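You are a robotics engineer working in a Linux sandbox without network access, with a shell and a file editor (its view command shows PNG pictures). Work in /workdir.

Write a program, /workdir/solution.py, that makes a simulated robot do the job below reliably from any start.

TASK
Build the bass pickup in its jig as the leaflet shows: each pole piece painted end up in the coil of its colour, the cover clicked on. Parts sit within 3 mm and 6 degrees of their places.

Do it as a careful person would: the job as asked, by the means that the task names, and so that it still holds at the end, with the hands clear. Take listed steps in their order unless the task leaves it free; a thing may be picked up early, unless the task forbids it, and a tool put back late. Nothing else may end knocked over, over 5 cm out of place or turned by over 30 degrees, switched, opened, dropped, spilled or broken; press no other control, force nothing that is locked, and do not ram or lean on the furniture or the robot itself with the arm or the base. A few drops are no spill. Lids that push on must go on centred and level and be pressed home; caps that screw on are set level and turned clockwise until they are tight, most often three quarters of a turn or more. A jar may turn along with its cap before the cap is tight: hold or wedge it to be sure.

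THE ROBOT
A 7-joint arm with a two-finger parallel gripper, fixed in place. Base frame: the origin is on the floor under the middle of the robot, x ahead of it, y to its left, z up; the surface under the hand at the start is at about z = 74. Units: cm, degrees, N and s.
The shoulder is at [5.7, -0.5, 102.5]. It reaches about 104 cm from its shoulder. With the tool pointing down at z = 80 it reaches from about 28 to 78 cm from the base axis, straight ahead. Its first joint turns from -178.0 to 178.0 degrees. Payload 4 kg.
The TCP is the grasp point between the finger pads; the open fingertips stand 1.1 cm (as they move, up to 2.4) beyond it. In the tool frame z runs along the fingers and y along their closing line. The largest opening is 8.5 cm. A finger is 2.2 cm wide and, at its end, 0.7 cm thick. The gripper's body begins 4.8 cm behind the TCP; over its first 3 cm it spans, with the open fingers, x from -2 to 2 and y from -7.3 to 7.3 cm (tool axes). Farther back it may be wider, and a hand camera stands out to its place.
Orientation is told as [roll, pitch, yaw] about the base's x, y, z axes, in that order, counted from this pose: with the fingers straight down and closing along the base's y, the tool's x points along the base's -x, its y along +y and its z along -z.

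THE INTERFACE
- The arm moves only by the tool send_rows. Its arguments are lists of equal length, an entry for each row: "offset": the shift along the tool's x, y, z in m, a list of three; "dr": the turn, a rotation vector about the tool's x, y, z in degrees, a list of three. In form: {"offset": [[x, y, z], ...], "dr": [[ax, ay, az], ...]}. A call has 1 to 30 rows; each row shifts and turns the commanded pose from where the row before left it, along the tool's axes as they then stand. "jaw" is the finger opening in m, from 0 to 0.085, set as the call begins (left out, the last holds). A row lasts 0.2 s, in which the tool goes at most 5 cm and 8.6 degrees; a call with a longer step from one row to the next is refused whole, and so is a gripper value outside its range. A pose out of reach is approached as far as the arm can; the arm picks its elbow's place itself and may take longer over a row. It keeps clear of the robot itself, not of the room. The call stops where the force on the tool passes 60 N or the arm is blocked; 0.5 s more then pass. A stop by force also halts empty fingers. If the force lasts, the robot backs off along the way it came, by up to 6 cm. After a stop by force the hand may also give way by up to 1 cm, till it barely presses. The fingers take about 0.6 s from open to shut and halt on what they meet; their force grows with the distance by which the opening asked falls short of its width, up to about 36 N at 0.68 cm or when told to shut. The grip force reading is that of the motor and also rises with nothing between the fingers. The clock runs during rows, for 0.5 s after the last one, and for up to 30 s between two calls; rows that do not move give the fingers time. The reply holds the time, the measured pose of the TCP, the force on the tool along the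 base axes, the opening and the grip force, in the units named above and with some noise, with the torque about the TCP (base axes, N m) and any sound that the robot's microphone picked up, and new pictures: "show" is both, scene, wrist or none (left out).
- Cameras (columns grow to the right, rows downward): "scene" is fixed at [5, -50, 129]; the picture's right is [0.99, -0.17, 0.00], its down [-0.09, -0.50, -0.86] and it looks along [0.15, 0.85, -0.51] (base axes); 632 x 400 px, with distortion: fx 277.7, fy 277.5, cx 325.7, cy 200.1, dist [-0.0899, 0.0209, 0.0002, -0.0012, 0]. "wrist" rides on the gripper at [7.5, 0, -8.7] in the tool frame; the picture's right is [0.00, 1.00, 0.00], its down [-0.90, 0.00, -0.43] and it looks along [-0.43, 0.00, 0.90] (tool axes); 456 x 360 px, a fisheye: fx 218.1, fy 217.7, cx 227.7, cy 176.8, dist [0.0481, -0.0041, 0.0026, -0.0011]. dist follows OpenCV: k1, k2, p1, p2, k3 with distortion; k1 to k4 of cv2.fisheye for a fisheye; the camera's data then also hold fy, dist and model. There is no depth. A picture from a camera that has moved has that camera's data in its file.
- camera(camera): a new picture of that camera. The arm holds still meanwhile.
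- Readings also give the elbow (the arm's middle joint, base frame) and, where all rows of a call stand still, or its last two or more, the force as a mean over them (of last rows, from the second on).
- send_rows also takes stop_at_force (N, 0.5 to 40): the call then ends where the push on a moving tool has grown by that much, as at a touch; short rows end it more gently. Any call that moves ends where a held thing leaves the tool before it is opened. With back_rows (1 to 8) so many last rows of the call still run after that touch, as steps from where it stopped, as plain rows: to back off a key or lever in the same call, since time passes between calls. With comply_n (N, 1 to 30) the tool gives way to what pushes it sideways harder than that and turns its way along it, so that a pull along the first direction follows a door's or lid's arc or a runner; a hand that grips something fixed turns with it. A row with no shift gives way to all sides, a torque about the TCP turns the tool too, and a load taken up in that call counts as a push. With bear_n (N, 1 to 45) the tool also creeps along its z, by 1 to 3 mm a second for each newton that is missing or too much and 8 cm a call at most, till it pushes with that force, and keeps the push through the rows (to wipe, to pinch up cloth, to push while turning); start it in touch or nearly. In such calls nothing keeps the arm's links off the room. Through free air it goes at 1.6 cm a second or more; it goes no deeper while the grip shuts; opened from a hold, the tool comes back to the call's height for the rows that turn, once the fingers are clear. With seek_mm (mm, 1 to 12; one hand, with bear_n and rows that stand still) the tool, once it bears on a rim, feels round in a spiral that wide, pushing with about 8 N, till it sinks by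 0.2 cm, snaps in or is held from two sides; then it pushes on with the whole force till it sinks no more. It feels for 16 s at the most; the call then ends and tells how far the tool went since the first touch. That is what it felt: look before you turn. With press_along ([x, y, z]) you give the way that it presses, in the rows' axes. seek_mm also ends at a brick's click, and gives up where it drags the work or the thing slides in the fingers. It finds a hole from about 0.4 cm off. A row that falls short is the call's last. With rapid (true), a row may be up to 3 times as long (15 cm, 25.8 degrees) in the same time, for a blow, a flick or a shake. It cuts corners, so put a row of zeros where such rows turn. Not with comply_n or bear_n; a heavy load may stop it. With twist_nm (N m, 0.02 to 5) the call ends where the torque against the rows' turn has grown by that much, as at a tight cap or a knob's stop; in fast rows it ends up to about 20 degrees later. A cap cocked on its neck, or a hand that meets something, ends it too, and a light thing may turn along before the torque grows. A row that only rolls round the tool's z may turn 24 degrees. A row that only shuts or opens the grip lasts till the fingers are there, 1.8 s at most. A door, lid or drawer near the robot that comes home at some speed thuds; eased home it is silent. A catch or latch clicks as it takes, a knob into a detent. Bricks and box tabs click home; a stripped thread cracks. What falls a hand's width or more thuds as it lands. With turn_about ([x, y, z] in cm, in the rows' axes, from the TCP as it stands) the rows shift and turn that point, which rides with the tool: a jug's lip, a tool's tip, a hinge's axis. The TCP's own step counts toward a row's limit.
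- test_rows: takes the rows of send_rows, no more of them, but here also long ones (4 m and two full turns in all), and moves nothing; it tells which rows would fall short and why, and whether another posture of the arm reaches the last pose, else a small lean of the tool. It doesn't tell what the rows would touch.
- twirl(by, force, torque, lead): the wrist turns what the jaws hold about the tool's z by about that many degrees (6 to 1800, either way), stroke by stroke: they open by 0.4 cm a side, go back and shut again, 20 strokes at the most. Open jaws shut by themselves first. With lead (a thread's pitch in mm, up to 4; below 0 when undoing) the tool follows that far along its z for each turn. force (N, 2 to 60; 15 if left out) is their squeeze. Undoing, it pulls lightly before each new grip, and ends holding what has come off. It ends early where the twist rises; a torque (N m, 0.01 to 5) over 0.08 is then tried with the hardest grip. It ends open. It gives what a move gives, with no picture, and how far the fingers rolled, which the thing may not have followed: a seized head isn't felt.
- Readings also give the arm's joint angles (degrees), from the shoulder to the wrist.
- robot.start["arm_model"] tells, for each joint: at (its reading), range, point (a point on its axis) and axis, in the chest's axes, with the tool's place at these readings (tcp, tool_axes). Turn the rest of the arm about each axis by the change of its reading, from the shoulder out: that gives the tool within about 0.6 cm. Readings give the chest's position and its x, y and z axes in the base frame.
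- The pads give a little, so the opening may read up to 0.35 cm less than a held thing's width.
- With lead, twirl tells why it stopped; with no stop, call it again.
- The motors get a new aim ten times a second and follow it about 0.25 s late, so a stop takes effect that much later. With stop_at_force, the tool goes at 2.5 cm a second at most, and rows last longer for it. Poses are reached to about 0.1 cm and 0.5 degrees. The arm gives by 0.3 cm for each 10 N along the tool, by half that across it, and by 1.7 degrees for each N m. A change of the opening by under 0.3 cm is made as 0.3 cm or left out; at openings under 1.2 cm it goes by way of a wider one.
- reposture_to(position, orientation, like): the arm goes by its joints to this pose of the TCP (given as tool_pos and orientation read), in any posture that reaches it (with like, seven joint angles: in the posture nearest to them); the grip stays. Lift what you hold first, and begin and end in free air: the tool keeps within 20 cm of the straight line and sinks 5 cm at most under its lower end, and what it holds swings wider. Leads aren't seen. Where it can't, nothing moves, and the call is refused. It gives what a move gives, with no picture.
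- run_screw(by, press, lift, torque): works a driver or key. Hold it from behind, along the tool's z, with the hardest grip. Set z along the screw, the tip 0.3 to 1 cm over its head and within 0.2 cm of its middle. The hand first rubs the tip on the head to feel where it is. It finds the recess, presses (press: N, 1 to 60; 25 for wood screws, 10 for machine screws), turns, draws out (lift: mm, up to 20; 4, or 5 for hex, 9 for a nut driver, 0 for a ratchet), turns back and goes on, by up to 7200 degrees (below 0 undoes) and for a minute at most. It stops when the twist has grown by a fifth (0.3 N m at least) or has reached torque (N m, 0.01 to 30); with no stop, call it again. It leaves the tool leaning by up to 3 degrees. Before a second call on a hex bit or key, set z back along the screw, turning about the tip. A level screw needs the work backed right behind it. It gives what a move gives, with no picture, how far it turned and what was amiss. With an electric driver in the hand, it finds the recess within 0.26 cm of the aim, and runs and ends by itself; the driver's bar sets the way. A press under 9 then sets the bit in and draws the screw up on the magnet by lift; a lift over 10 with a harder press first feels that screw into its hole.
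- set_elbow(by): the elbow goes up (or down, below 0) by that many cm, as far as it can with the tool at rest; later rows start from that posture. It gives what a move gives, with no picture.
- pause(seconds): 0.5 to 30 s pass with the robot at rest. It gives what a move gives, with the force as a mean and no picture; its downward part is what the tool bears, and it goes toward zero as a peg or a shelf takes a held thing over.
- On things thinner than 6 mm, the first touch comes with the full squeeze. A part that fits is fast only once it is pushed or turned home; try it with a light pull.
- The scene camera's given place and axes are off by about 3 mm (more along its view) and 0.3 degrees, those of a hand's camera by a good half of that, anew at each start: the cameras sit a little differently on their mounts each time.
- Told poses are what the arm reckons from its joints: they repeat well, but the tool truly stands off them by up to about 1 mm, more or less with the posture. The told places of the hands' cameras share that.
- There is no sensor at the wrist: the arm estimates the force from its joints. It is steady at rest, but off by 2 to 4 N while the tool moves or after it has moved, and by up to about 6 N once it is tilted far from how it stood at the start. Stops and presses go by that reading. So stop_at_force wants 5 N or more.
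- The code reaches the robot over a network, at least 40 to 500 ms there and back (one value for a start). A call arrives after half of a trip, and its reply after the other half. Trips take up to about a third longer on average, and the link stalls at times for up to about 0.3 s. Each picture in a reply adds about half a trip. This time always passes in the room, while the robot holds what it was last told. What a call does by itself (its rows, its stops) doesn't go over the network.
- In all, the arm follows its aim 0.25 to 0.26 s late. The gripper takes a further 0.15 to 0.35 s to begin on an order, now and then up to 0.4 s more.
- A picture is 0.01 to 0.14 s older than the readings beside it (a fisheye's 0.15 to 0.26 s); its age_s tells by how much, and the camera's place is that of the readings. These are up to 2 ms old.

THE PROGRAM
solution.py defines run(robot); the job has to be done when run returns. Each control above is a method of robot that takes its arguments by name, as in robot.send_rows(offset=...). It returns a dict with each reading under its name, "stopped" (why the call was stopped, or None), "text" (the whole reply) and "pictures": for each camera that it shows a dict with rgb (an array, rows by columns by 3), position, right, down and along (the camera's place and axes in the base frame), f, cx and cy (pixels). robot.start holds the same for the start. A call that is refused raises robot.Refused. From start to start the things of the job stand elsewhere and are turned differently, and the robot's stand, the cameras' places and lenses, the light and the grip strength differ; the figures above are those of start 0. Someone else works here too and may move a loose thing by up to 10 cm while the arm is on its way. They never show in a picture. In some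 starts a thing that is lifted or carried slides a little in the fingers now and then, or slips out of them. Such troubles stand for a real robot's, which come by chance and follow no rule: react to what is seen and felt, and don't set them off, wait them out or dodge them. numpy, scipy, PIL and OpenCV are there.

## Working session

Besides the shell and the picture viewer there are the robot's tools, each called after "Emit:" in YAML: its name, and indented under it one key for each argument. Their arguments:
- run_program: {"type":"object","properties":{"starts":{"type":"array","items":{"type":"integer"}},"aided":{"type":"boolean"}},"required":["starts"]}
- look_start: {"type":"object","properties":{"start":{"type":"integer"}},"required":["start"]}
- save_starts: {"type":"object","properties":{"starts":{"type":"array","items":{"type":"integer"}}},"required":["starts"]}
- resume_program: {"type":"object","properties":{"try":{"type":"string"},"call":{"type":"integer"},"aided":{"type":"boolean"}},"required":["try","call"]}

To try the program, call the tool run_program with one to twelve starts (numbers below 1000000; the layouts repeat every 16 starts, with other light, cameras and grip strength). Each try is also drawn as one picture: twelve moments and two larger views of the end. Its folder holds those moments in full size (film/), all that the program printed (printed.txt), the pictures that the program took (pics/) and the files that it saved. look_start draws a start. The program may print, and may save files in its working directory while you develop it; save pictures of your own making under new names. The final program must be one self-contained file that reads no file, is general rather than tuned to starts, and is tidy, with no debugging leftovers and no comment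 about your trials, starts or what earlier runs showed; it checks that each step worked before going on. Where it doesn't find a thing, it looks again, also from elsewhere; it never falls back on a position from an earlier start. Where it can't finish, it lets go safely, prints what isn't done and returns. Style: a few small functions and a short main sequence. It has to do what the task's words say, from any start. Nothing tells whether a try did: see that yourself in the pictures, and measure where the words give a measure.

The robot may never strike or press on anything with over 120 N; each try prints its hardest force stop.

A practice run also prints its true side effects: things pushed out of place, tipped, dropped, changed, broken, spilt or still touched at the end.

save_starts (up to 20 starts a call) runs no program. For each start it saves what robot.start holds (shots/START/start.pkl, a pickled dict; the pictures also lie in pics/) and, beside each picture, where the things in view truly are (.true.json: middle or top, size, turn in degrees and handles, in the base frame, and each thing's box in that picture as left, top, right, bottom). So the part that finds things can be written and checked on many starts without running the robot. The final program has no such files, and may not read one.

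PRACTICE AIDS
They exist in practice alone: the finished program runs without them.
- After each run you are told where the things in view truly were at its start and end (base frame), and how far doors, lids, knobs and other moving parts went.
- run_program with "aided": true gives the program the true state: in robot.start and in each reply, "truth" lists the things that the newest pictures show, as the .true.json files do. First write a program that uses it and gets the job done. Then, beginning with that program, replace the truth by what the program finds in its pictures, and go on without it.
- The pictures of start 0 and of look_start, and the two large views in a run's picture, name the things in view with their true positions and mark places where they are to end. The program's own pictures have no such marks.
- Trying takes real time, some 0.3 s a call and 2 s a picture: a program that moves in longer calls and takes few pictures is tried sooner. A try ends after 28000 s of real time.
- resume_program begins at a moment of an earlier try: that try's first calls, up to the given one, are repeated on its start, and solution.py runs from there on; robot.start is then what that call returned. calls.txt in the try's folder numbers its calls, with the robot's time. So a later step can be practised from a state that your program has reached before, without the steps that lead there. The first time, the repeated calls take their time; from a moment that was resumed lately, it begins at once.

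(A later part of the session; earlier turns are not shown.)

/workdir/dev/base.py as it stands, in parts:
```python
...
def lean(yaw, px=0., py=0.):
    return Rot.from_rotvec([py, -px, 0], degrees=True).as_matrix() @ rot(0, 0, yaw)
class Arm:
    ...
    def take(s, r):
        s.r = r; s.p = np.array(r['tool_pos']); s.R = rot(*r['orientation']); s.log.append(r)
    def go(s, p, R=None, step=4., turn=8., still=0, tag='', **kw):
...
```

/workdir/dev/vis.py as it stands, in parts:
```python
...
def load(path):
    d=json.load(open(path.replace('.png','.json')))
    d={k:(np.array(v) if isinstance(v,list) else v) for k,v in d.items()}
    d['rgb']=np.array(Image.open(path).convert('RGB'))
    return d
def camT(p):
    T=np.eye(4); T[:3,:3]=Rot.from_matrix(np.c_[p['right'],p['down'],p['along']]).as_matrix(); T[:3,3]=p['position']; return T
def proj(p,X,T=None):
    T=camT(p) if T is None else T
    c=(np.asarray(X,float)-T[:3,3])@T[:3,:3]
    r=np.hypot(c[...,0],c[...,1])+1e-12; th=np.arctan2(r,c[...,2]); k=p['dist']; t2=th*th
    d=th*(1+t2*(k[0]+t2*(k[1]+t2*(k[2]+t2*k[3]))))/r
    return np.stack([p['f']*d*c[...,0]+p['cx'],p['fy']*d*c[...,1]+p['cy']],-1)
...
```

Emit:
run_program:
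  starts: [7]
  aided: true

```text
start 7: the program ran to its end; ended at 161 s after 85 calls; force stops 0; side effects: none; picture: runs/004_start7/film.png
truly, at the start (base frame, cm): red pickup coil middle [53.5, -31.5, 75.5], turned -94.0 degrees; blue pickup coil middle [59.5, -32.5, 75.5], turned -86.0 degrees; pickup cover middle [67.0, -32.0, 75.6], turned -95.0 degrees; pickup base plate middle [61.0, -12.0, 77.2], turned -90.0 degrees; pickup jig middle [61.0, -12.0, 75.6], turned -90.0 degrees; pole rack middle [61.0, 9.0, 74.7], turned -90.0 degrees; coil board middle [61.0, -32.0, 74.4], turned -90.0 degrees
truly, at the end (base frame, cm): red pickup coil middle [53.5, -31.5, 75.5], turned -94.0 degrees; red tipped pole piece middle [58.0, 3.0, 75.8], turned -90.0 degrees; blue pickup coil middle [59.5, -32.5, 75.5], turned -86.0 degrees; blue tipped pole piece middle [58.0, 11.0, 75.8], turned -90.0 degrees; blue tipped pole piece middle [58.0, 7.0, 75.8], turned -90.0 degrees; pickup cover middle [67.0, -32.0, 75.6], turned -95.0 degrees; pickup base plate middle [61.0, -12.0, 77.2], turned -90.0 degrees; pickup jig middle [61.0, -12.0, 75.6], turned -90.0 degrees; coil board middle [61.0, -32.0, 74.4], turned -90.0 degrees; pole rack middle [61.0, 9.0, 74.7], turned -90.0 degrees; pickup leaflet middle [84.8, -19.6, 87.3], turned -87.0 degrees
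.9] 0.08 0.1 None 158.8 [-8, 41, 11, 108, -14, 31, -61]
time: 158.8
tool_pos: [48.02, -12.0, 76.44]
orientation: [0.0, 0.0, 89.7]
ft_force: [-1.2, 2.0, 6.9]
mean force: [-1.13, 1.95, 6.78]
moment: [-0.15, 0.12, -0.09]
width: 0.08
finger_force: 0.1
joint angles: [-8.3, 41.0, 11.5, 108.5, -14.4, 31.9, -61.1]
elbow: [33.28, -4.5, 134.09]
joints allow a turn about the tool's z of: [160.0, -310.0]
chest position: [-0.01, 0.02, 102.48]
chest axes: [[1.0, 0.0, 0.0001], [0.0, 1.0, 0.0], [-0.0001, 0.0, 1.0]] dict_keys(['stopped', 'text', 'time', 'tool_pos', 'orientation', 'ft_force', 'mean force', 'moment', 'width', 'finger_force', 'joint angles', 'elbow', "joints allow a turn about the tool's z of", 'chest position', 'chest axes', 'truth', 'pictures'])
 84 [ 48. -12.  85.] err [-0.02  0.01 -0.29] [0.  0.  0.1] F [0.0, 1.5, 0.1] 8.53 0.0 None 160.5 [-5, 31, 14, 105, -11, 44, -63]
{'stopped': None, 'text': 'would fall short: row 1 (row 1: joint 4 at its end (1 is at the shoulder); short by 20.4 cm and 0.0 degrees; no clear posture reaches the last pose from here)', 'would fall short': 'row 1 (row 1: joint 4 at its end (1 is at the shoulder); short by 20.4 cm and 0.0 degrees; no clear posture reaches the last pose from here)', 'truth': [{'name': 'red pickup coil', 'centre': [53.5, -31.5, 75.5], 'size': [8.2, 2.1, 1.4], 'yaw': -94.0, 'tilt': 0, 'foot_top_z': [74.8, 76.2]}, {'name': 'red tipped pole piece', 'centre': [58.0, 3.0, 75.8], 'size': [1.0, 1.0, 2.1], 'yaw': -90.0, 'tilt': 0, 'foot_top_z': [74.8, 76.9]}, {'name': 'blue pickup coil', 'centre': [59.5, -32.5, 75.5], 'size': [8.2, 2.1, 1.4], 'yaw': -86.0, 'tilt': 0, 'foot_top_z': [74.8, 76.2]}, {'name': 'pickup cover', 'centre': [67.0, -32.0, 75.6], 'size': [9.1, 5.1, 1.7], 'yaw': -95.0, 'tilt': 0, 'foot_top_z': [74.8, 76.5]}, {'name':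 'pickup base plate', 'centre': [61.0, -12.0, 77.2], 'size': [9.6, 5.6, 1.3], 'yaw': -90.0, 'tilt': 0, 'foot_top_z': [76.6, 77.9]}, {'name': 'pickup jig', 'centre': [61.0, -12.0, 75.6], 'size': [16.0, 11.0, 3.3], 'yaw': -90.0, 'tilt': 0, 'foot_top_z': [74.0, 77.3]}, {'name': 'coil board', 'centre': [61.0, -32.0, 74.4], 'size': [15.0, 22.0, 0.8], 'yaw': -90.0, 'tilt': 0, 'foot_top_z': [74.0, 74.8]}, {'name': 'pole rack', 'centre': [61.0, 9.0, 74.7], 'size': [17.0, 12.0, 1.5], 'yaw': -90.0, 'tilt': 0, 'foot_top_z': [74.0, 75.5]}, {'name': 'pickup leaflet', 'centre': [84.8, -19.6, 87.3], 'size': [42.0, 19.3, 26.5], 'yaw': -87.0, 'tilt': 0, 'foot_top_z': [74.0, 100.5]}], 'pictures': {}}
```

```bash
cd /workdir/runs/004_start7; cut -c1-170 printed.txt | head -120; ls pics | grep png | tr '\n' ' '
```

```text
 1 [ 55. -10. 100.] err [ 0.03 -0.06  0.11] [-0.   0.1  0.1] F [0.8, 1.5, 0.2] 8.53 0.2 None 3.0 [-3, 28, 14, 77, -6, 74, -72]
 2 [ 55. -10. 100.] err [-0.02  0.08 -0.07] [-0.1 -0.2 -0.2] F [-0.5, 1.2, -0.6] 8.53 0.1 None 6.4 [-20, 16, -6, 100, -3, 44, 15]
 3 [61.  9. 90.] err [-0.13 -0.1   0.03] [ 0.1  0.2 -0. ] F [0.9, 2.9, -0.8] 8.53 0.1 None 8.9 [6, 40, -4, 74, 3, 64, -11]
 4 [61.   9.  82.5] err [0.07 0.12 0.02] [0. 0. 0.] F [1.4, 2.2, 0.8] 8.53 0.0 None 11.1 [6, 46, -4, 79, 3, 54, -12]
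 5 [53.5  9.  81.5] err [-0.06 -0.06 -0.04] [0.  0.1 0. ] F [0.9, 0.4, 1.0] 8.53 0.1 None 12.5 [7, 39, -4, 97, 4, 43, -14]
 6 [61.   9.  82.5] err [0.04 0.07 0.04] [ 0.1 -0.3  0.2] F [0.6, 0.8, -0.5] 8.53 0.0 None 15.9 [19, 46, 19, 80, -16, 55, -86]
 7 [61.  16.5 81.5] err [ 0.    0.   -0.04] [-0.2 -0.2  0.2] F [1.6, 0.8, -1.1] 8.53 0.0 None 17.4 [27, 49, 19, 76, -17, 56, -94]
 8 [61.   9.  82.5] err [ 0.02 -0.04  0.07] [ 0.   0.2 -0.3] F [0.7, 1.5, -0.9] 8.53 0.2 None 20.8 [7, 46, -3, 79, 3, 54, -11]
 9 [53.5  9.  81.5] err [-0.05 -0.02  0.02] [0.1 0.  0.1] F [2.4, 0.8, -0.4] 8.53 0.1 None 22.2 [8, 39, -3, 97, 3, 43, -13]
 10 [61.   9.  82.5] err [ 0.    0.04 -0.05] [-0.3  0.1 -0.1] F [1.5, 0.9, -0.6] 8.53 0.1 None 25.7 [-5, 49, -26, 78, 24, 57, 63]
 11 [61.   1.5 81.5] err [-0.01 -0.05 -0.06] [0.2 0.  0.1] F [1.1, 0.2, 0.2] 8.53 0.0 None 27.1 [-14, 49, -28, 81, 25, 55, 69]
 12 [61.  9. 90.] err [0.03 0.08 0.02] [-0.1 -0.2 -0.3] F [1.2, 0.1, 0.1] 8.53 0.1 None 30.6 [5, 40, -6, 74, 4, 64, -12]
 13 [63.   9.  83.5] err [-0.04 -0.01  0.04] [-0.1  0.2  0.1] F [0.0, 1.0, 1.5] 8.53 0.1 None 32.5 [12, 36, 1, 104, 15, 15, -25]
 14 [61.  9. 90.] err [-0.02 -0.01 -0.06] [ 0.4 -0.2  0.2] F [1.9, 1.3, 0.1] 8.53 0.1 None 34.0 [5, 40, -6, 75, 4, 64, -12]
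 15 [ 61. -12.  90.] err [ 0.02 -0.08  0.1 ] [-0.   0.2  0.2] F [0.2, 1.7, 0.4] 8.53 0.1 None 35.8 [-15, 41, -5, 72, 4, 65, 9]
 16 [ 61.  -12.   81.5] err [ 0.01  0.   -0.08] [-0.3 -0.2 -0.4] F [1.5, 2.0, -0.7] 8.53 0.1 None 37.4 [-15, 47, -5, 79, 4, 53, 8]
 17 [ 53.5 -12.   80.5] err [-0.03 -0.01  0.09] [ 0.1 -0.1 -0.1] F [1.2, -0.1, 0.4] 8.53 0.0 None 38.8 [-18, 40, -5, 95, 5, 43, 10]
 18 [ 61.  -12.   81.5] err [ 0.06 -0.01 -0.1 ] [0.1 0.1 0.2] F [0.4, 1.7, -0.9] 8.53 0.0 None 42.2 [-2, 48, 19, 79, -17, 55, -64]
 19 [61.  -4.5 80.5] err [0.   0.   0.06] [-0.2  0.1  0.2] F [1.2, 0.5, 0.1] 8.53 0.0 None 43.7 [6, 47, 19, 82, -17, 53, -71]
 20 [ 61.  -12.   81.5] err [-0.01 -0.05 -0.04] [-0.   0.2  0.1] F [0.1, 1.8, -0.5] 8.53 0.1 None 47.1 [-14, 47, -3, 78, 3, 54, 10]
 21 [ 53.5 -12.   80.5] err [-0.01  0.09  0.  ] [-0.  -0.2 -0.4] F [1.5, 2.1, 1.0] 8.53 0.0 None 48.5 [-17, 40, -5, 96, 5, 43, 9]
 22 [ 61.  -12.   81.5] err [ 0.01  0.02 -0.01] [ 0.1 -0.   0. ] F [0.5, 0.8, -0.9] 8.53 0.0 None 52.0 [-27, 51, -28, 78, 26, 57, 83]
 23 [ 61.  -19.5  80.5] err [ 0.02  0.   -0.03] [ 0.1 -0.   0. ] F [1.3, 1.1, 0.0] 8.53 0.0 None 53.4 [-33, 54, -28, 73, 26, 59, 91]
 24 [ 61. -12.  90.] err [-0.01  0.03  0.  ] [-0.2 -0.   0. ] F [1.0, 1.4, 0.0] 8.53 0.1 None 56.9 [-16, 41, -7, 73, 5, 65, 8]
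 25 [ 63.  -12.   82.5] err [-0.05  0.   -0.06] [ 0.2 -0.2  0.2] F [0.5, 0.8, -0.2] 8.53 0.1 None 58.8 [-23, 39, -12, 103, 3, 13, 12]
 26 [ 61. -12.  90.] err [0.04 0.05 0.03] [-0.3  0.3  0. ] F [0.5, 0.8, 0.2] 8.53 0.0 None 60.4 [-15, 41, -6, 72, 5, 65, 8]
 27 [ 59. -32.  90.] err [ 0.04  0.02 -0.08] [ 0.2 -0.2 -0.1] F [1.3, 1.3, 0.8] 8.53 0.0 None 63.0 [-34, 49, -7, 57, 6, 73, 27]
 28 [ 59.  -32.   81.5] err [ 0.   -0.06  0.06] [-0.2  0.1 -0.1] F [0.3, 1.4, -0.4] 8.53 0.1 None 65.3 [-34, 54, -7, 63, 6, 62, 27]
 29 [ 51.5 -32.   80.5] err [-0.02  0.05 -0.09] [ 0.2  0.2 -0.1] F [1.4, 2.0, 0.3] 8.53 0.1 None 66.8 [-39, 48, -7, 80, 6, 52, 30]
 30 [ 59.  -32.   81.5] err [-0.06 -0.02  0.01] [ 0.2 -0.3  0.2] F [0.3, 0.7, 0.0] 8.53 0.0 None 70.2 [-24, 54, 15, 64, -14, 63, -49]
 31 [ 59.  -24.5  80.5] err [ 0.04 -0.01 -0.04] [-0.3 -0.2  0.1] F [1.5, 0.2, -0.3] 8.53 0.0 None 71.6 [-16, 50, 16, 74, -14, 56, -54]
 32 [ 59.  -32.   81.5] err [0.03 0.05 0.  ] [ 0.2  0.3 -0. ] F [0.4, 1.0, -1.1] 8.53 0.1 None 75.1 [-33, 54, -5, 62, 5, 63, 28]
 33 [ 51.5 -32.   80.5] err [-0.06 -0.08  0.01] [ 0.2 -0.   0. ] F [1.4, -0.3, -0.6] 8.53 0.1 None 76.5 [-38, 47, -6, 80, 5, 52, 31]
 34 [ 59.  -32.   81.5] err [ 0.06 -0.02 -0.08] [ 0.  -0.1  0.1] F [0.8, 0.7, -0.3] 8.53 0.1 None 79.9 [-43, 57, -28, 62, 26, 65, 105]
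 35 [ 59.  -39.5  80.5] err [-0.12  0.02  0.08] [-0.3  0.1 -0. ] F [0.4, 1.6, 0.2] 8.53 0.0 None 81.4 [-46, 63, -27, 50, 26, 71, 114]
 36 [ 59. -32.  90.] err [ 0.09 -0.03  0.04] [ 0.1 -0.3  0. ] F [1.4, 1.0, -1.0] 8.53 0.1 None 84.8 [-35, 49, -9, 57, 7, 73, 27]
 37 [ 61.  -32.   82.5] err [-0.02 -0.05  0.01] [ 0.   0.1 -0.1] F [-0.2, 1.0, 0.0] 8.53 0.0 None 86.7 [-50, 47, -23, 87, 4, 26, 34]
 38 [ 59. -32.  90.] err [-0.02  0.04  0.02] [-0.1 -0.   0.1] F [0.6, 1.7, -0.9] 8.53 0.1 None 88.2 [-35, 49, -9, 57, 7, 73, 27]
precision
 39 [ 48. -12.  85.] err [0.11 0.03 0.  ] [ 0.2 -0.1 -0.5] F [2.2, 0.8, 1.2] 8.53 0.1 None 91.3 [-6, 31, 13, 104, -10, 44, -64]
 40 [ 48. -12.  85.] err [0.01 0.05 0.02] [-0.3 -0.   0.1] F [2.1, 0.1, 1.1] 8.53 0.1 None 92.3 [-6, 31, 13, 105, -9, 44, -64]
 41 [ 48. -12.  85.] err [-0.01 -0.02 -0.08] [0.3 0.4 0.1] F [0.9, 1.6, 1.4] 8.53 0.0 None 93.3 [-6, 31, 13, 104, -10, 45, -64]
 42 [ 48. -12.  80.] err [-0.09 -0.04  0.01] [ 0.2 -0.1  0.1] F [1.5, 1.4, 0.1] 8.53 0.1 None 94.5 [-8, 36, 12, 107, -12, 37, -62]
 43 [ 48. -12.  80.] err [0.09 0.07 0.07] [-0.3 -0.   0.1] F [0.6, 1.1, -0.2] 8.53 0.1 None 95.5 [-7, 36, 12, 107, -11, 37, -63]
 44 [ 48. -12.  80.] err [-0.05 -0.01 -0.04] [-0.3 -0.   0.1] F [1.5, 0.8, -0.2] 8.53 0.0 None 96.5 [-7, 36, 12, 107, -12, 36, -62]
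 45 [ 48.1 -12.   80. ] err [ 0.01 -0.03 -0.04] [ 0.2 -0.1  0.1] F [1.1, 1.8, -0.4] 8.53 0.1 None 97.4 [-8, 36, 12, 107, -12, 37, -62]
 46 [ 48.1 -12.   80. ] err [0.04 0.   0.06] [ 0.2 -0.1 -0.4] F [1.3, 2.2, -0.5] 8.53 0.0 None 98.4 [-7, 36, 12, 107, -12, 37, -62]
 47 [ 48.1 -12.   80. ] err [ 0.01 -0.02 -0.03] [-0.3 -0.   0.1] F [0.6, 0.9, 0.4] 8.53 0.1 None 99.4 [-7, 36, 12, 107, -12, 37, -62]
 48 [ 48.1  -12.05  80.  ] err [0.05 0.04 0.08] [ 0.2 -0.1  0.1] F [0.2, 1.5, -0.4] 8.53 0.1 None 100.4 [-8, 36, 12, 107, -12, 37, -62]
 49 [ 48.1  -12.05  80.  ] err [-0.07  0.04 -0.02] [0.2 0.  0.1] F [0.3, 1.8, -0.2] 8.53 0.1 None 101.4 [-8, 36, 12, 107, -12, 37, -62]
 50 [ 48.1  -12.05  80.  ] err [ 0.02 -0.06 -0.04] [-0.3  0.  -0.4] F [0.7, 2.5, 0.1] 8.53 0.1 None 102.4 [-7, 36, 12, 107, -12, 37, -63]
 51 [ 48.1  -12.05  79.  ] err [-0.04  0.09  0.03] [0.3 0.1 0.2] F [1.5, 0.4, -1.1] 8.53 0.1 None 103.3 [-8, 38, 11, 107, -12, 35, -62]
 52 [ 48.1  -12.05  79.  ] err [ 0.03 -0.05  0.02] [-0.2  0.2  0.2] F [1.5, 0.4, -0.4] 8.53 0.2 None 104.3 [-7, 38, 12, 107, -12, 35, -62]
 53 [ 48.1  -12.05  79.  ] err [-0.06  0.01 -0.07] [-0.  -0.2 -0.2] F [1.0, 0.4, -0.3] 8.53 0.0 None 105.3 [-8, 37, 11, 107, -12, 35, -62]
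touch
 54 [ 48. -12.  77.] err [ 0.06 -0.04  0.05] [ 0.1  0.1 -0.1] F [0.3, 1.9, -0.3] 8.53 0.1 None 107.1 [-8, 40, 11, 108, -13, 32, -61]
 55 [ 48.  -12.   74.5] err [ 0.05 -0.07  0.63] [ 0.1 -0.  -0.1] F [2.3, 0.8, 1.4] 8.53 0.2 stopped in row 27: the force on the tool changed by as much as was asked; the 
time: 113.1
tool_pos: [48.05, -12.07, 75.13]
orientation: [0.0, -0.1, 89.9]
ft_force: [2.3, 0.8, 1.4]
moment: [-0.04, 0.34, 0.07]
width: 8.53
finger_force: 0.2
joint angles: [-9.1, 42.6, 10.4, 108.6, -14.3, 30.1, -60.9]
elbow: [34.1, -5.11, 133.41]
joints allow a turn about the tool's z of: [160.0, -310.0]
chest position: [-0.0, 0.02, 102.48]
chest axes: [[1.0, 0.0, 0.0], [0.0, 1.0, 0.0], [0.0, 0.0, 1.0]]
stopped in row 27: the force on the tool changed by as much as was asked; the commanded pose now lies on the row's line, as far along as the tool got
 56 [ 48.05 -12.07  75.13] err [0.   0.   0.01] [0. 0. 0.] F [2.2, 0.8, 1.2] 8.53 0.1 None 114.5 [-9, 42, 10, 108, -14, 30, -60]
 57 [ 48.05 -12.07  74.99] err [0.02 0.   0.13] [-0.1  0.   0. ] F [2.4, 0.8, 3.6] 8.53 0.2 None 115.9 [-9, 42, 10, 108, -14, 30, -60]
 58 [ 48.07 -12.07  74.97] err [0.   0.   0.15] [0. 0. 0.] F [1.1, 1.2, 8.1] 8.56 1.1 None 117.3 [-9, 42, 10, 108, -14, 30, -60]
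 59 [ 48. -12.  77.] err [-0.06 -0.01 -0.37] [ 0.1  0.2 -0.1] F [0.5, 0.3, -1.6] 6.0 0.0 None 119.1 [-8, 40, 11, 108, -13, 32, -61]
 60 [ 48.  -12.   74.5] err [-0.04  0.02  1.4 ] [ 0.1  0.1 -0.1] F [1.1, 0.6, 0.8] 6.0 0.1 stopped in row 13: the force on the tool changed by as much as was asked; the c
 61 [ 47.96 -11.98  75.9 ] err [ 0.   -0.01  0.  ] [0. 0. 0.] F [1.1, 0.8, 0.8] 6.0 0.1 None 123.7 [-8, 41, 11, 108, -14, 31, -61]
 62 [ 47.96 -11.99  75.75] err [-0.01  0.01  0.14] [-0.1 -0.1 -0. ] F [0.7, 0.7, 2.8] 6.0 0.4 None 125.1 [-8, 41, 10, 108, -14, 31, -61]
 63 [ 47.95 -11.98  75.74] err [0.02 0.   0.14] [ 0.   0.1 -0. ] F [0.1, 1.0, 6.9] 6.08 1.0 None 126.5 [-8, 41, 10, 108, -14, 31, -61]
 64 [ 48. -12.  77.] err [ 0.03  0.01 -0.27] [-0.   0.1  0.4] F [1.1, 1.3, 0.2] 4.04 0.1 None 128.3 [-8, 40, 11, 108, -13, 32, -60]
 65 [ 48.  -12.   74.5] err [0.   0.02 1.75] [-0.   0.1  0.4] F [0.6, 1.9, 0.7] 4.04 0.0 stopped in row 10: the force on the tool changed by as much as was asked; the com
 66 [ 48.   -11.98  76.25] err [ 0.01 -0.01  0.  ] [0. 0. 0.] F [0.7, 2.0, 0.2] 4.04 0.0 None 132.3 [-8, 41, 11, 108, -13, 31, -60]
 67 [ 48.01 -11.99  76.1 ] err [0.   0.   0.15] [ 0.  -0.1  0. ] F [0.2, 2.1, 2.6] 4.04 0.0 None 133.7 [-8, 41, 11, 108, -14, 31, -60]
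 68 [ 48.01 -11.99  76.1 ] err [0.01 0.   0.14] [0. 0. 0.] F [-0.8, 2.4, 6.9] 4.08 1.2 None 135.1 [-8, 41, 11, 108, -14, 31, -60]
 69 [ 48. -12.  77.] err [ 0.    0.01 -0.28] [ 0.   0.  -0.3] F [0.3, 0.9, -1.0] 2.04 0.0 None 136.8 [-8, 40, 11, 108, -14, 32, -61]
 70 [ 48.  -12.   74.5] err [0.01 0.02 1.93] [ 0.   0.  -0.3] F [1.1, 1.2, 0.7] 2.04 0.1 stopped in row 6: the force on the tool changed by as much as was asked; the comm
 71 [ 48.01 -11.98  76.43] err [ 0.01 -0.01  0.  ] [0. 0. 0.] F [1.3, 1.1, 0.5] 2.04 0.1 None 140.0 [-8, 41, 11, 108, -14, 31, -61]
 72 [ 48.02 -11.99  76.28] err [0.01 0.   0.14] [0. 0. 0.] F [0.7, 1.2, 2.9] 2.04 0.0 None 141.4 [-8, 41, 11, 108, -14, 31, -61]
 73 [ 48.03 -11.99  76.27] err [0.   0.   0.15] [0. 0. 0.] F [-0.4, 1.4, 7.2] 2.04 0.0 None 142.8 [-8, 41, 11, 108, -14, 31, -61]
 74 [ 48. -12.  77.] err [-0.05  0.02 -0.28] [0.  0.  0.2] F [1.9, 1.4, 0.0] 1.04 0.0 None 144.5 [-8, 40, 11, 108, -14, 32, -60]
 75 [ 48.  -12.   74.5] err [-0.07  0.02  1.94] [0.  0.  0.2] F [1.9, 1.2, 1.1] 1.04 0.1 stopped in row 7: the force on the tool changed by as much as was asked; the comm
 76 [ 47.93 -11.98  76.44] err [0. 0. 0.] [0. 0. 0.] F [1.9, 1.3, 0.7] 1.04 0.0 None 148.0 [-8, 40, 11, 108, -14, 31, -60]
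 77 [ 47.93 -11.98  76.29] err [0.01 0.   0.15] [0. 0. 0.] F [1.4, 1.5, 3.2] 1.04 0.0 None 149.4 [-8, 40, 11, 108, -14, 31, -60]
 78 [ 47.94 -11.98  76.29] err [0.   0.   0.15] [0. 0. 0.] F [0.2, 1.7, 7.6] 1.04 0.2 None 150.7 [-8, 40, 11, 108, -14, 31, -60]
 79 [ 48. -12.  77.] err [ 0.01  0.01 -0.29] [ 0.   0.  -0.3] F [1.2, 1.4, -0.7] 0.04 0.0 None 152.5 [-8, 40, 11, 108, -14, 32, -61]
 80 [ 48.  -12.   74.5] err [0.01 0.   1.94] [ 0.   0.  -0.3] F [0.5, 1.5, 0.3] 0.04 0.0 stopped in row 8: the force on the tool changed by as much as was asked; the comm
 81 [ 48.01 -12.    76.44] err [0.01 0.   0.  ] [0. 0. 0.] F [0.5, 1.6, 0.0] 0.08 0.1 None 156.1 [-8, 41, 11, 108, -14, 31, -61]
 82 [ 48.02 -12.    76.29] err [0.   0.   0.15] [0. 0. 0.] F [0.0, 1.7, 2.6] 0.08 0.1 None 157.4 [-8, 41, 11, 108, -14, 31, -61]
 83 [ 48.02 -12.    76.29] err [0.   0.   0.15] [0. 0. 0.] F [-1.2, 2.0, 6.9] 0.08 0.1 None 158.8 [-8, 41, 11, 108, -14, 31, -61]
time: 158.8
tool_pos: [48.02, -12.0, 76.44]
orientation: [0.0, 0.0, 89.7]
ft_force: [-1.2, 2.0, 6.9]
mean force: [-1.13, 1.95, 6.78]
moment: [-0.15, 0.12, -0.09]
width: 0.08
finger_force: 0.1
joint angles: [-8.3, 41.0, 11.5, 108.5, -14.4, 31.9, -61.1]
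elbow: [33.28, -4.5, 134.09]
joints allow a turn about the tool's z of: [160.0, -310.0]
chest position: [-0.01, 0.02, 102.48]
chest axes: [[1.0, 0.0, 0.0001], [0.0, 1.0, 0.0], [-0.0001, 0.0, 1.0]] dict_keys(['stopped', 'text', 'time', 'tool_pos', 'orientation', 'ft_force', 'mean force', 'moment'
 84 [ 48. -12.  85.] err [-0.02  0.01 -0.29] [0.  0.  0.1] F [0.0, 1.5, 0.1] 8.53 0.0 None 160.5 [-5, 31, 14, 105, -11, 44, -63]
{'stopped': None, 'text': 'would fall short: row 1 (row 1: joint 4 at its end (1 is at the shoulder); short by 20.4 cm and 0.0 degrees; no clear posture reaches the last 
000_scene.png 000_wrist.png 002_wrist.png 005_wrist.png 006_wrist.png 008_wrist.png 009_wrist.png 010_wrist.png 012_wrist.png 013_wrist.png 014_wrist.png 016_wrist.png 017_wrist.png 021_wrist.png 022_wrist.png 024_wrist.png 025_wrist.png 026_wrist.png 028_wrist.png 029_wrist.png 030_wrist.png 032_wrist.png 033_wrist.png 037_wrist.png 039_wrist.png 040_wrist.png 041_wrist.png 043_wrist.png 044_wrist.png 045_wrist.png 047_wrist.png 048_wrist.png 049_wrist.png 070_wrist.png 076_wrist.png 082_wrist.png 088_wrist.png 094_wrist.png 100_wrist.png 
```

```bash
cd /workdir; cat dev/base.py > solution.py; cat >> solution.py <<'EOF'
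def run(robot):
    a = Arm(robot)
    a.go([55,-10,90], lean(90), still=2)
    def raw(tag, off, dr, n=1, rep=8, **kw):
        out=[]
        for k in range(rep):
            p,R=a.p,a.R
            a.take(robot.send_rows(offset=[list(np.array(off)/100/n)]*n+[[0,0,0]], dr=[list(np.array(dr)/n)]*n+[[0,0,0]], **kw))
            d=R.T@(a.p-p); w=Rot.from_matrix(R.T@a.R).as_rotvec(degrees=True)
            out.append(' '.join('%d'%round(x*100) for x in d)+'/'+' '.join('%d'%round(x*10) for x in w))
        print(tag, off, dr, n, kw, ' | '.join(out))
    z=[0,0,0]
    raw('zero',z,z,rep=2)
    raw('x',[.02,0,0],z)
    raw('x',[-.02,0,0],z)
    raw('y',[0,.03,0],z)
    raw('z',[0,0,.03],z)
    raw('x',[.07,0,0],z)
    raw('x',[.13,0,0],z)
    raw('x',[.13,0,0],z,n=6)
    raw('x',[.03,0,0],z,stop_at_force=10)
    raw('xz',[.03,0,-0.5],z,n=2)
    raw('rx',z,[.1,0,0])
    raw('rz',z,[0,0,.1])
    raw('rz',z,[0,0,.7])
    raw('ry',z,[0,.7,0],n=6,rep=5)
    raw('ry',z,[0,-1.7,0],rep=5)
EOF
```

```text
(no output)
```

Emit:
run_program:
  starts: [7]

```text
start 7: the program ran to its end; ended at 124 s after 109 calls; force stops 0; side effects: none; picture: runs/005_start7/film.png
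truly, at the start (base frame, cm): red pickup coil middle [53.5, -31.5, 75.5], turned -94.0 degrees; blue pickup coil middle [59.5, -32.5, 75.5], turned -86.0 degrees; pickup cover middle [67.0, -32.0, 75.6], turned -95.0 degrees; pickup base plate middle [61.0, -12.0, 77.2], turned -90.0 degrees; pickup jig middle [61.0, -12.0, 75.6], turned -90.0 degrees; pole rack middle [61.0, 9.0, 74.7], turned -90.0 degrees; coil board middle [61.0, -32.0, 74.4], turned -90.0 degrees
truly, at the end (base frame, cm): red pickup coil middle [53.5, -31.5, 75.5], turned -94.0 degrees; red tipped pole piece middle [58.0, 3.0, 75.8], turned -90.0 degrees; red tipped pole piece middle [64.0, 11.0, 75.8], turned -90.0 degrees; red tipped pole piece middle [64.0, 7.0, 75.8], turned -90.0 degrees; blue pickup coil middle [59.5, -32.5, 75.5], turned -86.0 degrees; blue tipped pole piece middle [58.0, 11.0, 75.8], turned -90.0 degrees; blue tipped pole piece middle [58.0, 7.0, 75.8], turned -90.0 degrees; blue tipped pole piece middle [64.0, 15.0, 75.8], turned -90.0 degrees; blue tipped pole piece middle [64.0, 3.0, 75.8], turned -90.0 degrees; pickup cover middle [67.0, -32.0, 75.6], turned -95.0 degrees; pickup base plate middle [61.0, -12.0, 77.2], turned -90.0 degrees; pickup jig middle [61.0, -12.0, 75.6], turned -90.0 degrees; coil board middle [61.0, -32.0, 74.4], turned -90.0 degrees; pole rack middle [61.0, 9.0, 74.7], turned -90.0 degrees; pickup leaflet middle [84.8, -19.6, 87.3], turned -87.0 degrees
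 1 [ 55. -10.  90.] err [ 0.04 -0.04 -0.04] [ 0.   0.  -0.1] F [0.6, 1.5, 0.4] 8.53 0.0 None 3.4 [-4, 33, 11, 88, -7, 58, -72]
zero [0, 0, 0] [0, 0, 0] 1 {} 0 0 -2/0 0 0 | 0 0 1/0 0 0
x [0.02, 0, 0] [0, 0, 0] 1 {} 0 0 0/0 0 0 | 0 0 0/0 0 0 | 0 0 0/0 0 0 | 0 0 0/0 0 0 | 10 3 -1/0 0 0 | -1 0 0/0 0 0 | 0 0 0/0 0 0 | 0 0 0/0 0 0
x [-0.02, 0, 0] [0, 0, 0] 1 {} 0 0 0/0 0 0 | 0 0 0/0 0 0 | 0 0 0/0 0 0 | 0 0 0/0 0 0 | 0 0 0/0 0 0 | -10 -2 1/0 0 0 | 1 0 0/0 0 0 | 0 0 0/0 0 0
y [0, 0.03, 0] [0, 0, 0] 1 {} -1 0 0/0 0 0 | -2 8 -2/0 0 0 | 0 0 1/0 0 0 | 0 -1 0/0 0 0 | -2 13 1/0 0 0 | 0 -1 1/0 0 0 | 0 0 -1/0 0 0 | 0 12 -2/0 0 0
z [0, 0, 0.03] [0, 0, 0] 1 {} 0 -1 0/0 0 0 | 0 0 1/0 0 0 | -1 0 14/0 0 0 | 0 -1 -2/0 0 0 | 0 1 0/0 0 0 | 1 3 11/0 0 0 | 0 0 -2/0 0 0 | 0 0 0/0 0 0
x [0.07, 0, 0] [0, 0, 0] 1 {} 12 -12 0/0 0 0 | 8 3 -2/0 0 0 | -1 0 0/0 0 0 | 11 3 1/0 0 0 | 10 3 0/0 0 0 | -1 0 0/0 0 0 | 11 -1 1/0 0 0 | 11 -8 1/0 0 0
x [0.13, 0, 0] [0, 0, 0] 1 {} 11 4 1/0 0 0 | 13 0 -2/0 0 1 | 9 4 -1/0 0 -1 | 10 -1 3/0 0 0 | 18 -1 0/0 0 0 | 10 3 3/0 0 0 | 16 -10 -3/0 0 0 | 19 6 1/0 0 0
x [0.13, 0, 0] [0, 0, 0] 6 {} 8 1 0/0 0 0 | 10 2 1/0 0 0 | 10 2 0/0 0 0 | 10 -8 -1/0 0 0 | 22 2 0/0 0 0 | 9 4 1/0 0 0 | 10 0 -1/0 0 0 | 10 -7 0/0 0 0
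x [0.03, 0, 0] [0, 0, 0] 1 {'stop_at_force': 10} 0 0 0/0 0 0 | 10 2 -2/0 0 0 | 0 0 0/0 0 0 | 0 0 0/0 0 0 | 10 3 1/0 0 0 | -1 0 0/0 0 0 | 0 0 0/0 0 0 | 15 2 0/0 0 0
xz [0.03, 0, -0.5] [0, 0, 0] 2 {} -5 -3 -47/0 0 0 | 1 4 -51/0 0 0 | 1 -7 -55/0 1 0 | 1 3 -46/0 -1 0 | 8 5 -53/0 0 1 | 0 0 -50/0 0 -1 | -1 -6 -48/0 0 0 | 0 0 -48/0 0 0
rx [0, 0, 0] [0.1, 0, 0] 1 {} 0 1 3/0 0 0 | 0 -1 -1/0 0 0 | -1 1 -3/5 1 0 | 2 0 0/0 0 0 | 0 0 0/0 0 0 | 0 0 0/0 0 0 | 0 0 0/0 0 0 | -1 0 0/0 0 0
rz [0, 0, 0] [0, 0, 0.1] 1 {} 1 0 0/0 0 0 | 0 0 0/0 0 0 | 0 0 0/0 0 0 | 0 0 0/0 0 0 | 0 1 3/2 1 4 | 0 0 1/0 0 0 | 0 0 0/0 0 0 | 0 0 0/0 0 0
rz [0, 0, 0] [0, 0, 0.7] 1 {} 0 0 -1/0 0 8 | 1 0 0/0 0 9 | 0 0 0/0 0 5 | 1 0 0/1 0 9 | 0 0 0/-1 0 5 | 0 0 0/0 0 10 | 0 0 0/0 0 5 | 0 0 0/0 0 5
ry [0, 0, 0] [0, 0.7, 0] 6 {} -1 0 -1/0 5 5 | 0 0 0/0 5 0 | 4 0 -3/-1 10 0 | -2 0 1/0 5 0 | -2 1 0/4 10 0
ry [0, 0, 0] [0, -1.7, 0] 1 {} 1 -1 -2/-1 -19 -1 | 4 0 -2/1 -15 0 | -2 1 2/1 -18 0 | -2 -4 -1/-2 -17 0 | -1 2 -1/2 -18 -1
```

```bash
cd /workdir/runs; cat $(ls -d 0*_start7 | tail -1)/printed.txt
```

```text
 1 [ 55. -10.  90.] err [ 0.04 -0.04 -0.04] [ 0.   0.  -0.1] F [0.6, 1.5, 0.4] 8.53 0.0 None 3.4 [-4, 33, 11, 88, -7, 58, -72]
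zero [0, 0, 0] [0, 0, 0] 1 {} 0 0 -2/0 0 0 | 0 0 1/0 0 0
x [0.02, 0, 0] [0, 0, 0] 1 {} 0 0 0/0 0 0 | 0 0 0/0 0 0 | 0 0 0/0 0 0 | 0 0 0/0 0 0 | 10 3 -1/0 0 0 | -1 0 0/0 0 0 | 0 0 0/0 0 0 | 0 0 0/0 0 0
x [-0.02, 0, 0] [0, 0, 0] 1 {} 0 0 0/0 0 0 | 0 0 0/0 0 0 | 0 0 0/0 0 0 | 0 0 0/0 0 0 | 0 0 0/0 0 0 | -10 -2 1/0 0 0 | 1 0 0/0 0 0 | 0 0 0/0 0 0
y [0, 0.03, 0] [0, 0, 0] 1 {} -1 0 0/0 0 0 | -2 8 -2/0 0 0 | 0 0 1/0 0 0 | 0 -1 0/0 0 0 | -2 13 1/0 0 0 | 0 -1 1/0 0 0 | 0 0 -1/0 0 0 | 0 12 -2/0 0 0
z [0, 0, 0.03] [0, 0, 0] 1 {} 0 -1 0/0 0 0 | 0 0 1/0 0 0 | -1 0 14/0 0 0 | 0 -1 -2/0 0 0 | 0 1 0/0 0 0 | 1 3 11/0 0 0 | 0 0 -2/0 0 0 | 0 0 0/0 0 0
x [0.07, 0, 0] [0, 0, 0] 1 {} 12 -12 0/0 0 0 | 8 3 -2/0 0 0 | -1 0 0/0 0 0 | 11 3 1/0 0 0 | 10 3 0/0 0 0 | -1 0 0/0 0 0 | 11 -1 1/0 0 0 | 11 -8 1/0 0 0
x [0.13, 0, 0] [0, 0, 0] 1 {} 11 4 1/0 0 0 | 13 0 -2/0 0 1 | 9 4 -1/0 0 -1 | 10 -1 3/0 0 0 | 18 -1 0/0 0 0 | 10 3 3/0 0 0 | 16 -10 -3/0 0 0 | 19 6 1/0 0 0
x [0.13, 0, 0] [0, 0, 0] 6 {} 8 1 0/0 0 0 | 10 2 1/0 0 0 | 10 2 0/0 0 0 | 10 -8 -1/0 0 0 | 22 2 0/0 0 0 | 9 4 1/0 0 0 | 10 0 -1/0 0 0 | 10 -7 0/0 0 0
x [0.03, 0, 0] [0, 0, 0] 1 {'stop_at_force': 10} 0 0 0/0 0 0 | 10 2 -2/0 0 0 | 0 0 0/0 0 0 | 0 0 0/0 0 0 | 10 3 1/0 0 0 | -1 0 0/0 0 0 | 0 0 0/0 0 0 | 15 2 0/0 0 0
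xz [0.03, 0, -0.5] [0, 0, 0] 2 {} -5 -3 -47/0 0 0 | 1 4 -51/0 0 0 | 1 -7 -55/0 1 0 | 1 3 -46/0 -1 0 | 8 5 -53/0 0 1 | 0 0 -50/0 0 -1 | -1 -6 -48/0 0 0 | 0 0 -48/0 0 0
rx [0, 0, 0] [0.1, 0, 0] 1 {} 0 1 3/0 0 0 | 0 -1 -1/0 0 0 | -1 1 -3/5 1 0 | 2 0 0/0 0 0 | 0 0 0/0 0 0 | 0 0 0/0 0 0 | 0 0 0/0 0 0 | -1 0 0/0 0 0
rz [0, 0, 0] [0, 0, 0.1] 1 {} 1 0 0/0 0 0 | 0 0 0/0 0 0 | 0 0 0/0 0 0 | 0 0 0/0 0 0 | 0 1 3/2 1 4 | 0 0 1/0 0 0 | 0 0 0/0 0 0 | 0 0 0/0 0 0
rz [0, 0, 0] [0, 0, 0.7] 1 {} 0 0 -1/0 0 8 | 1 0 0/0 0 9 | 0 0 0/0 0 5 | 1 0 0/1 0 9 | 0 0 0/-1 0 5 | 0 0 0/0 0 10 | 0 0 0/0 0 5 | 0 0 0/0 0 5
ry [0, 0, 0] [0, 0.7, 0] 6 {} -1 0 -1/0 5 5 | 0 0 0/0 5 0 | 4 0 -3/-1 10 0 | -2 0 1/0 5 0 | -2 1 0/4 10 0
ry [0, 0, 0] [0, -1.7, 0] 1 {} 1 -1 -2/-1 -19 -1 | 4 0 -2/1 -15 0 | -2 1 2/1 -18 0 | -2 -4 -1/-2 -17 0 | -1 2 -1/2 -18 -1
```

```bash
cd /workdir; cat >> dev/vis.py <<'EOF'

from scipy.optimize import least_squares
from scipy.ndimage import map_coordinates, gaussian_filter, gaussian_filter1d
def pose(v):
    T=np.eye(4); T[:3,:3]=Rot.from_rotvec(v[3:6],degrees=True).as_matrix(); T[:3,3]=v[:3]; return T
def ap(T,X): return np.asarray(X,float)@T[:3,:3].T+T[:3,3]
def ring(c,r,n=24):
    a=np.arange(n)*2*np.pi/n; d=np.c_[np.cos(a),np.sin(a),0*a]
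    return np.asarray(c)+r*d, d
def edges(p,feat,T,X,N,reach=3.):
    """feature falls along N"""
    uv=proj(p,X,T); tan=proj(p,X+0.01*np.cross([0,0,1],N),T)-uv
    n=np.c_[tan[:,1],-tan[:,0]]; n/=np.linalg.norm(n,axis=1)[:,None]
    n*=np.sign(((proj(p,X+0.01*N,T)-uv)*n).sum(1))[:,None]
    s=np.arange(-reach,reach+.01,.25)
    q=uv[:,None]+s[None,:,None]*n[:,None]
    prof=map_coordinates(feat,[q[...,1],q[...,0]],order=3,mode='nearest')
    g=-gaussian_filter1d(prof,2.5,axis=1,order=1,mode='nearest')*4
    k=np.clip(g.argmax(1),1,len(s)-2); i=np.arange(len(k))
    a,b,c=g[i,k-1],g[i,k],g[i,k+1]
    d=s[k]+.25*np.clip(.5*(a-c)/np.minimum(a-2*b+c,-1e-9),-1,1)
    return uv+d[:,None]*n,n,b
def feature(p,kind):
    r,g,b=np.moveaxis(p['rgb'].astype(float),-1,0)
    return {'red':r-g,'blue':b-r,'R':r,'B':b,'lum':(r+g)/2,'gold':(r+g)/2-b}[kind]
def logs(run):
    L=pickle.load(open(f'/workdir/runs/{run}/log.pkl','rb')); return L
EOF
cat > /tmp/a.py <<'EOF'
import sys; sys.path.insert(0,'/workdir/dev')
from vis import *
L=logs('004_start7')
views=[L[i]['pictures']['wrist'] for i in range(4,14)]
P=np.array([[x,y,76.9] for x in (58,64) for y in (3,7,11,15)],float)
col=['red','blue','blue','red','blue','red','red','blue']
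obs=[]
for vi,p in enumerate(views):
    T=camT(p)
    for j in range(8):
        f=feature(p,col[j]); c=P[j].copy(); r=.38
        for it,reach in enumerate((5,4,2.5,2.5)):
            X,N=ring(c,r); q,n,w=edges(p,f,T,X,N,reach)
            res=least_squares(lambda v:((proj(p,ring([v[0],v[1],76.9],v[2])[0],T)-q)*n).sum(1),[c[0],c[1],r],loss='soft_l1',f_scale=.3)
            c[:2]=res.x[:2]; r=res.x[2]
        ok=np.std(res.fun)<.35 and .3<r<.45 and np.median(w)>8 and w.min()>3
        if ok: obs.append((vi,j,proj(p,c,T),r,np.std(res.fun)))
print(len(obs),np.mean([o[3] for o in obs]),np.mean([o[4] for o in obs]))
def solve(free,intr=False,sel=None):
    def res(v):
        x=np.zeros(9); x[free]=v[:len(free)]; Q=P+v[len(free):].reshape(8,3)
        out=[]
        for vi,j,uv,_,_ in obs:
            if sel is not None and vi not in sel: continue
            p=dict(views[vi]); p['f']*=1+x[6]/100; p['fy']*=1+x[6]/100; p['cx']+=x[7]; p['cy']+=x[8]
            out.append(proj(p,Q[j],camT(p)@pose(x))-uv)
        return np.r_[np.ravel(out),0.01*v, (np.mean(Q[:,2])-76.9)*10]
    s=least_squares(res,np.zeros(len(free)+24))
    r=s.fun[:-len(s.x)-1].reshape(-1,2)
    print('cam',np.round(s.x[:len(free)],3),'rms',np.sqrt((r**2).mean()).round(3)); print(np.round(s.x[len(free):].reshape(8,3).T,3))
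    o=[x for x in obs if sel is None or x[0] in sel]
    print([ (vi,np.round(r[[k for k,x in enumerate(o) if x[0]==vi]].mean(0),2).tolist()) for vi in sorted(set(x[0] for x in o))])
solve([0]); solve([0,1,2,3,4,5]); solve(list(range(9))); solve([0,1,2,3,4,5],sel=[2,3,6,7]); solve([0,1,2,3,4,5],sel=[0,2,6,8])
EOF
python3 /tmp/a.py
```

```text
71 0.3498060068975551 0.16402792852158798
cam [0.21] rms 0.606
[[ 0.04   0.029  0.035  0.04   0.08   0.074  0.078  0.084]
 [-0.011  0.029  0.06   0.076  0.023  0.035  0.048  0.066]
 [-0.253 -0.229 -0.208 -0.227 -0.198 -0.188 -0.174 -0.191]]
[(0, [0.73, -0.13]), (1, [0.14, 0.86]), (2, [-0.56, 0.55]), (3, [-0.73, 1.43]), (4, [0.24, -0.44]), (5, [-0.44, 0.48]), (6, [0.34, -0.0]), (7, [0.23, 1.14]), (8, [0.23, 0.2]), (9, [0.14, 0.59])]
cam [ 0.153  0.085 -0.066 -0.14   0.222 -0.059] rms 0.261
[[0.043 0.032 0.029 0.024 0.026 0.018 0.012 0.004]
 [0.035 0.043 0.032 0.019 0.068 0.062 0.038 0.027]
 [0.02  0.023 0.042 0.022 0.032 0.037 0.045 0.029]]
[(0, [0.62, 0.06]), (1, [0.33, 0.15]), (2, [-0.21, 0.28]), (3, [-0.01, 0.21]), (4, [0.11, -0.25]), (5, [-0.25, -0.23]), (6, [-0.26, -0.23]), (7, [-0.16, -0.04]), (8, [-0.06, -0.01]), (9, [-0.09, 0.07])]
cam [ 0.159  0.099 -0.126 -0.463  0.347 -0.06   0.324  0.56   1.377] rms 0.26
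[[0.044 0.032 0.029 0.025 0.028 0.018 0.011 0.005]
 [0.034 0.043 0.032 0.021 0.071 0.063 0.038 0.026]
 [0.02  0.028 0.045 0.021 0.035 0.043 0.051 0.029]]
[(0, [0.61, 0.06]), (1, [0.33, 0.16]), (2, [-0.22, 0.28]), (3, [-0.02, 0.2]), (4, [0.11, -0.25]), (5, [-0.25, -0.22]), (6, [-0.25, -0.23]), (7, [-0.16, -0.05]), (8, [-0.03, 0.0]), (9, [-0.08, 0.08])]
cam [ 0.12   0.084 -0.035 -0.11   0.275  0.081] rms 0.118
[[ 0.036  0.031  0.033  0.039  0.016  0.02   0.016  0.035]
 [ 0.04   0.038  0.023  0.013  0.05   0.047  0.014  0.012]
 [ 0.004 -0.014  0.024 -0.01   0.015  0.006  0.031 -0.053]]
[(2, [-0.03, 0.1]), (3, [0.02, -0.08]), (6, [0.03, -0.1]), (7, [-0.03, 0.09])]
cam [-6.3790e+00  3.2840e+00  1.2130e+00 -4.7000e-02  2.5599e+01 -5.3302e+01] rms 0.19
[[ 6.739e+00  3.255e+00 -2.150e-01 -3.709e+00  3.850e+00  3.780e-01
  -3.089e+00 -6.568e+00]
 [ 3.000e-01 -1.615e+00 -3.538e+00 -5.448e+00  5.532e+00  3.624e+00
   1.697e+00 -2.310e-01]
 [ 2.400e-02  0.000e+00  1.700e-02 -6.000e-03 -2.900e-02  1.000e-03
   1.800e-02 -2.800e-02]]
[(0, [0.12, 0.21]), (2, [-0.11, 0.01]), (6, [0.02, -0.12]), (8, [-0.02, -0.12])]
```

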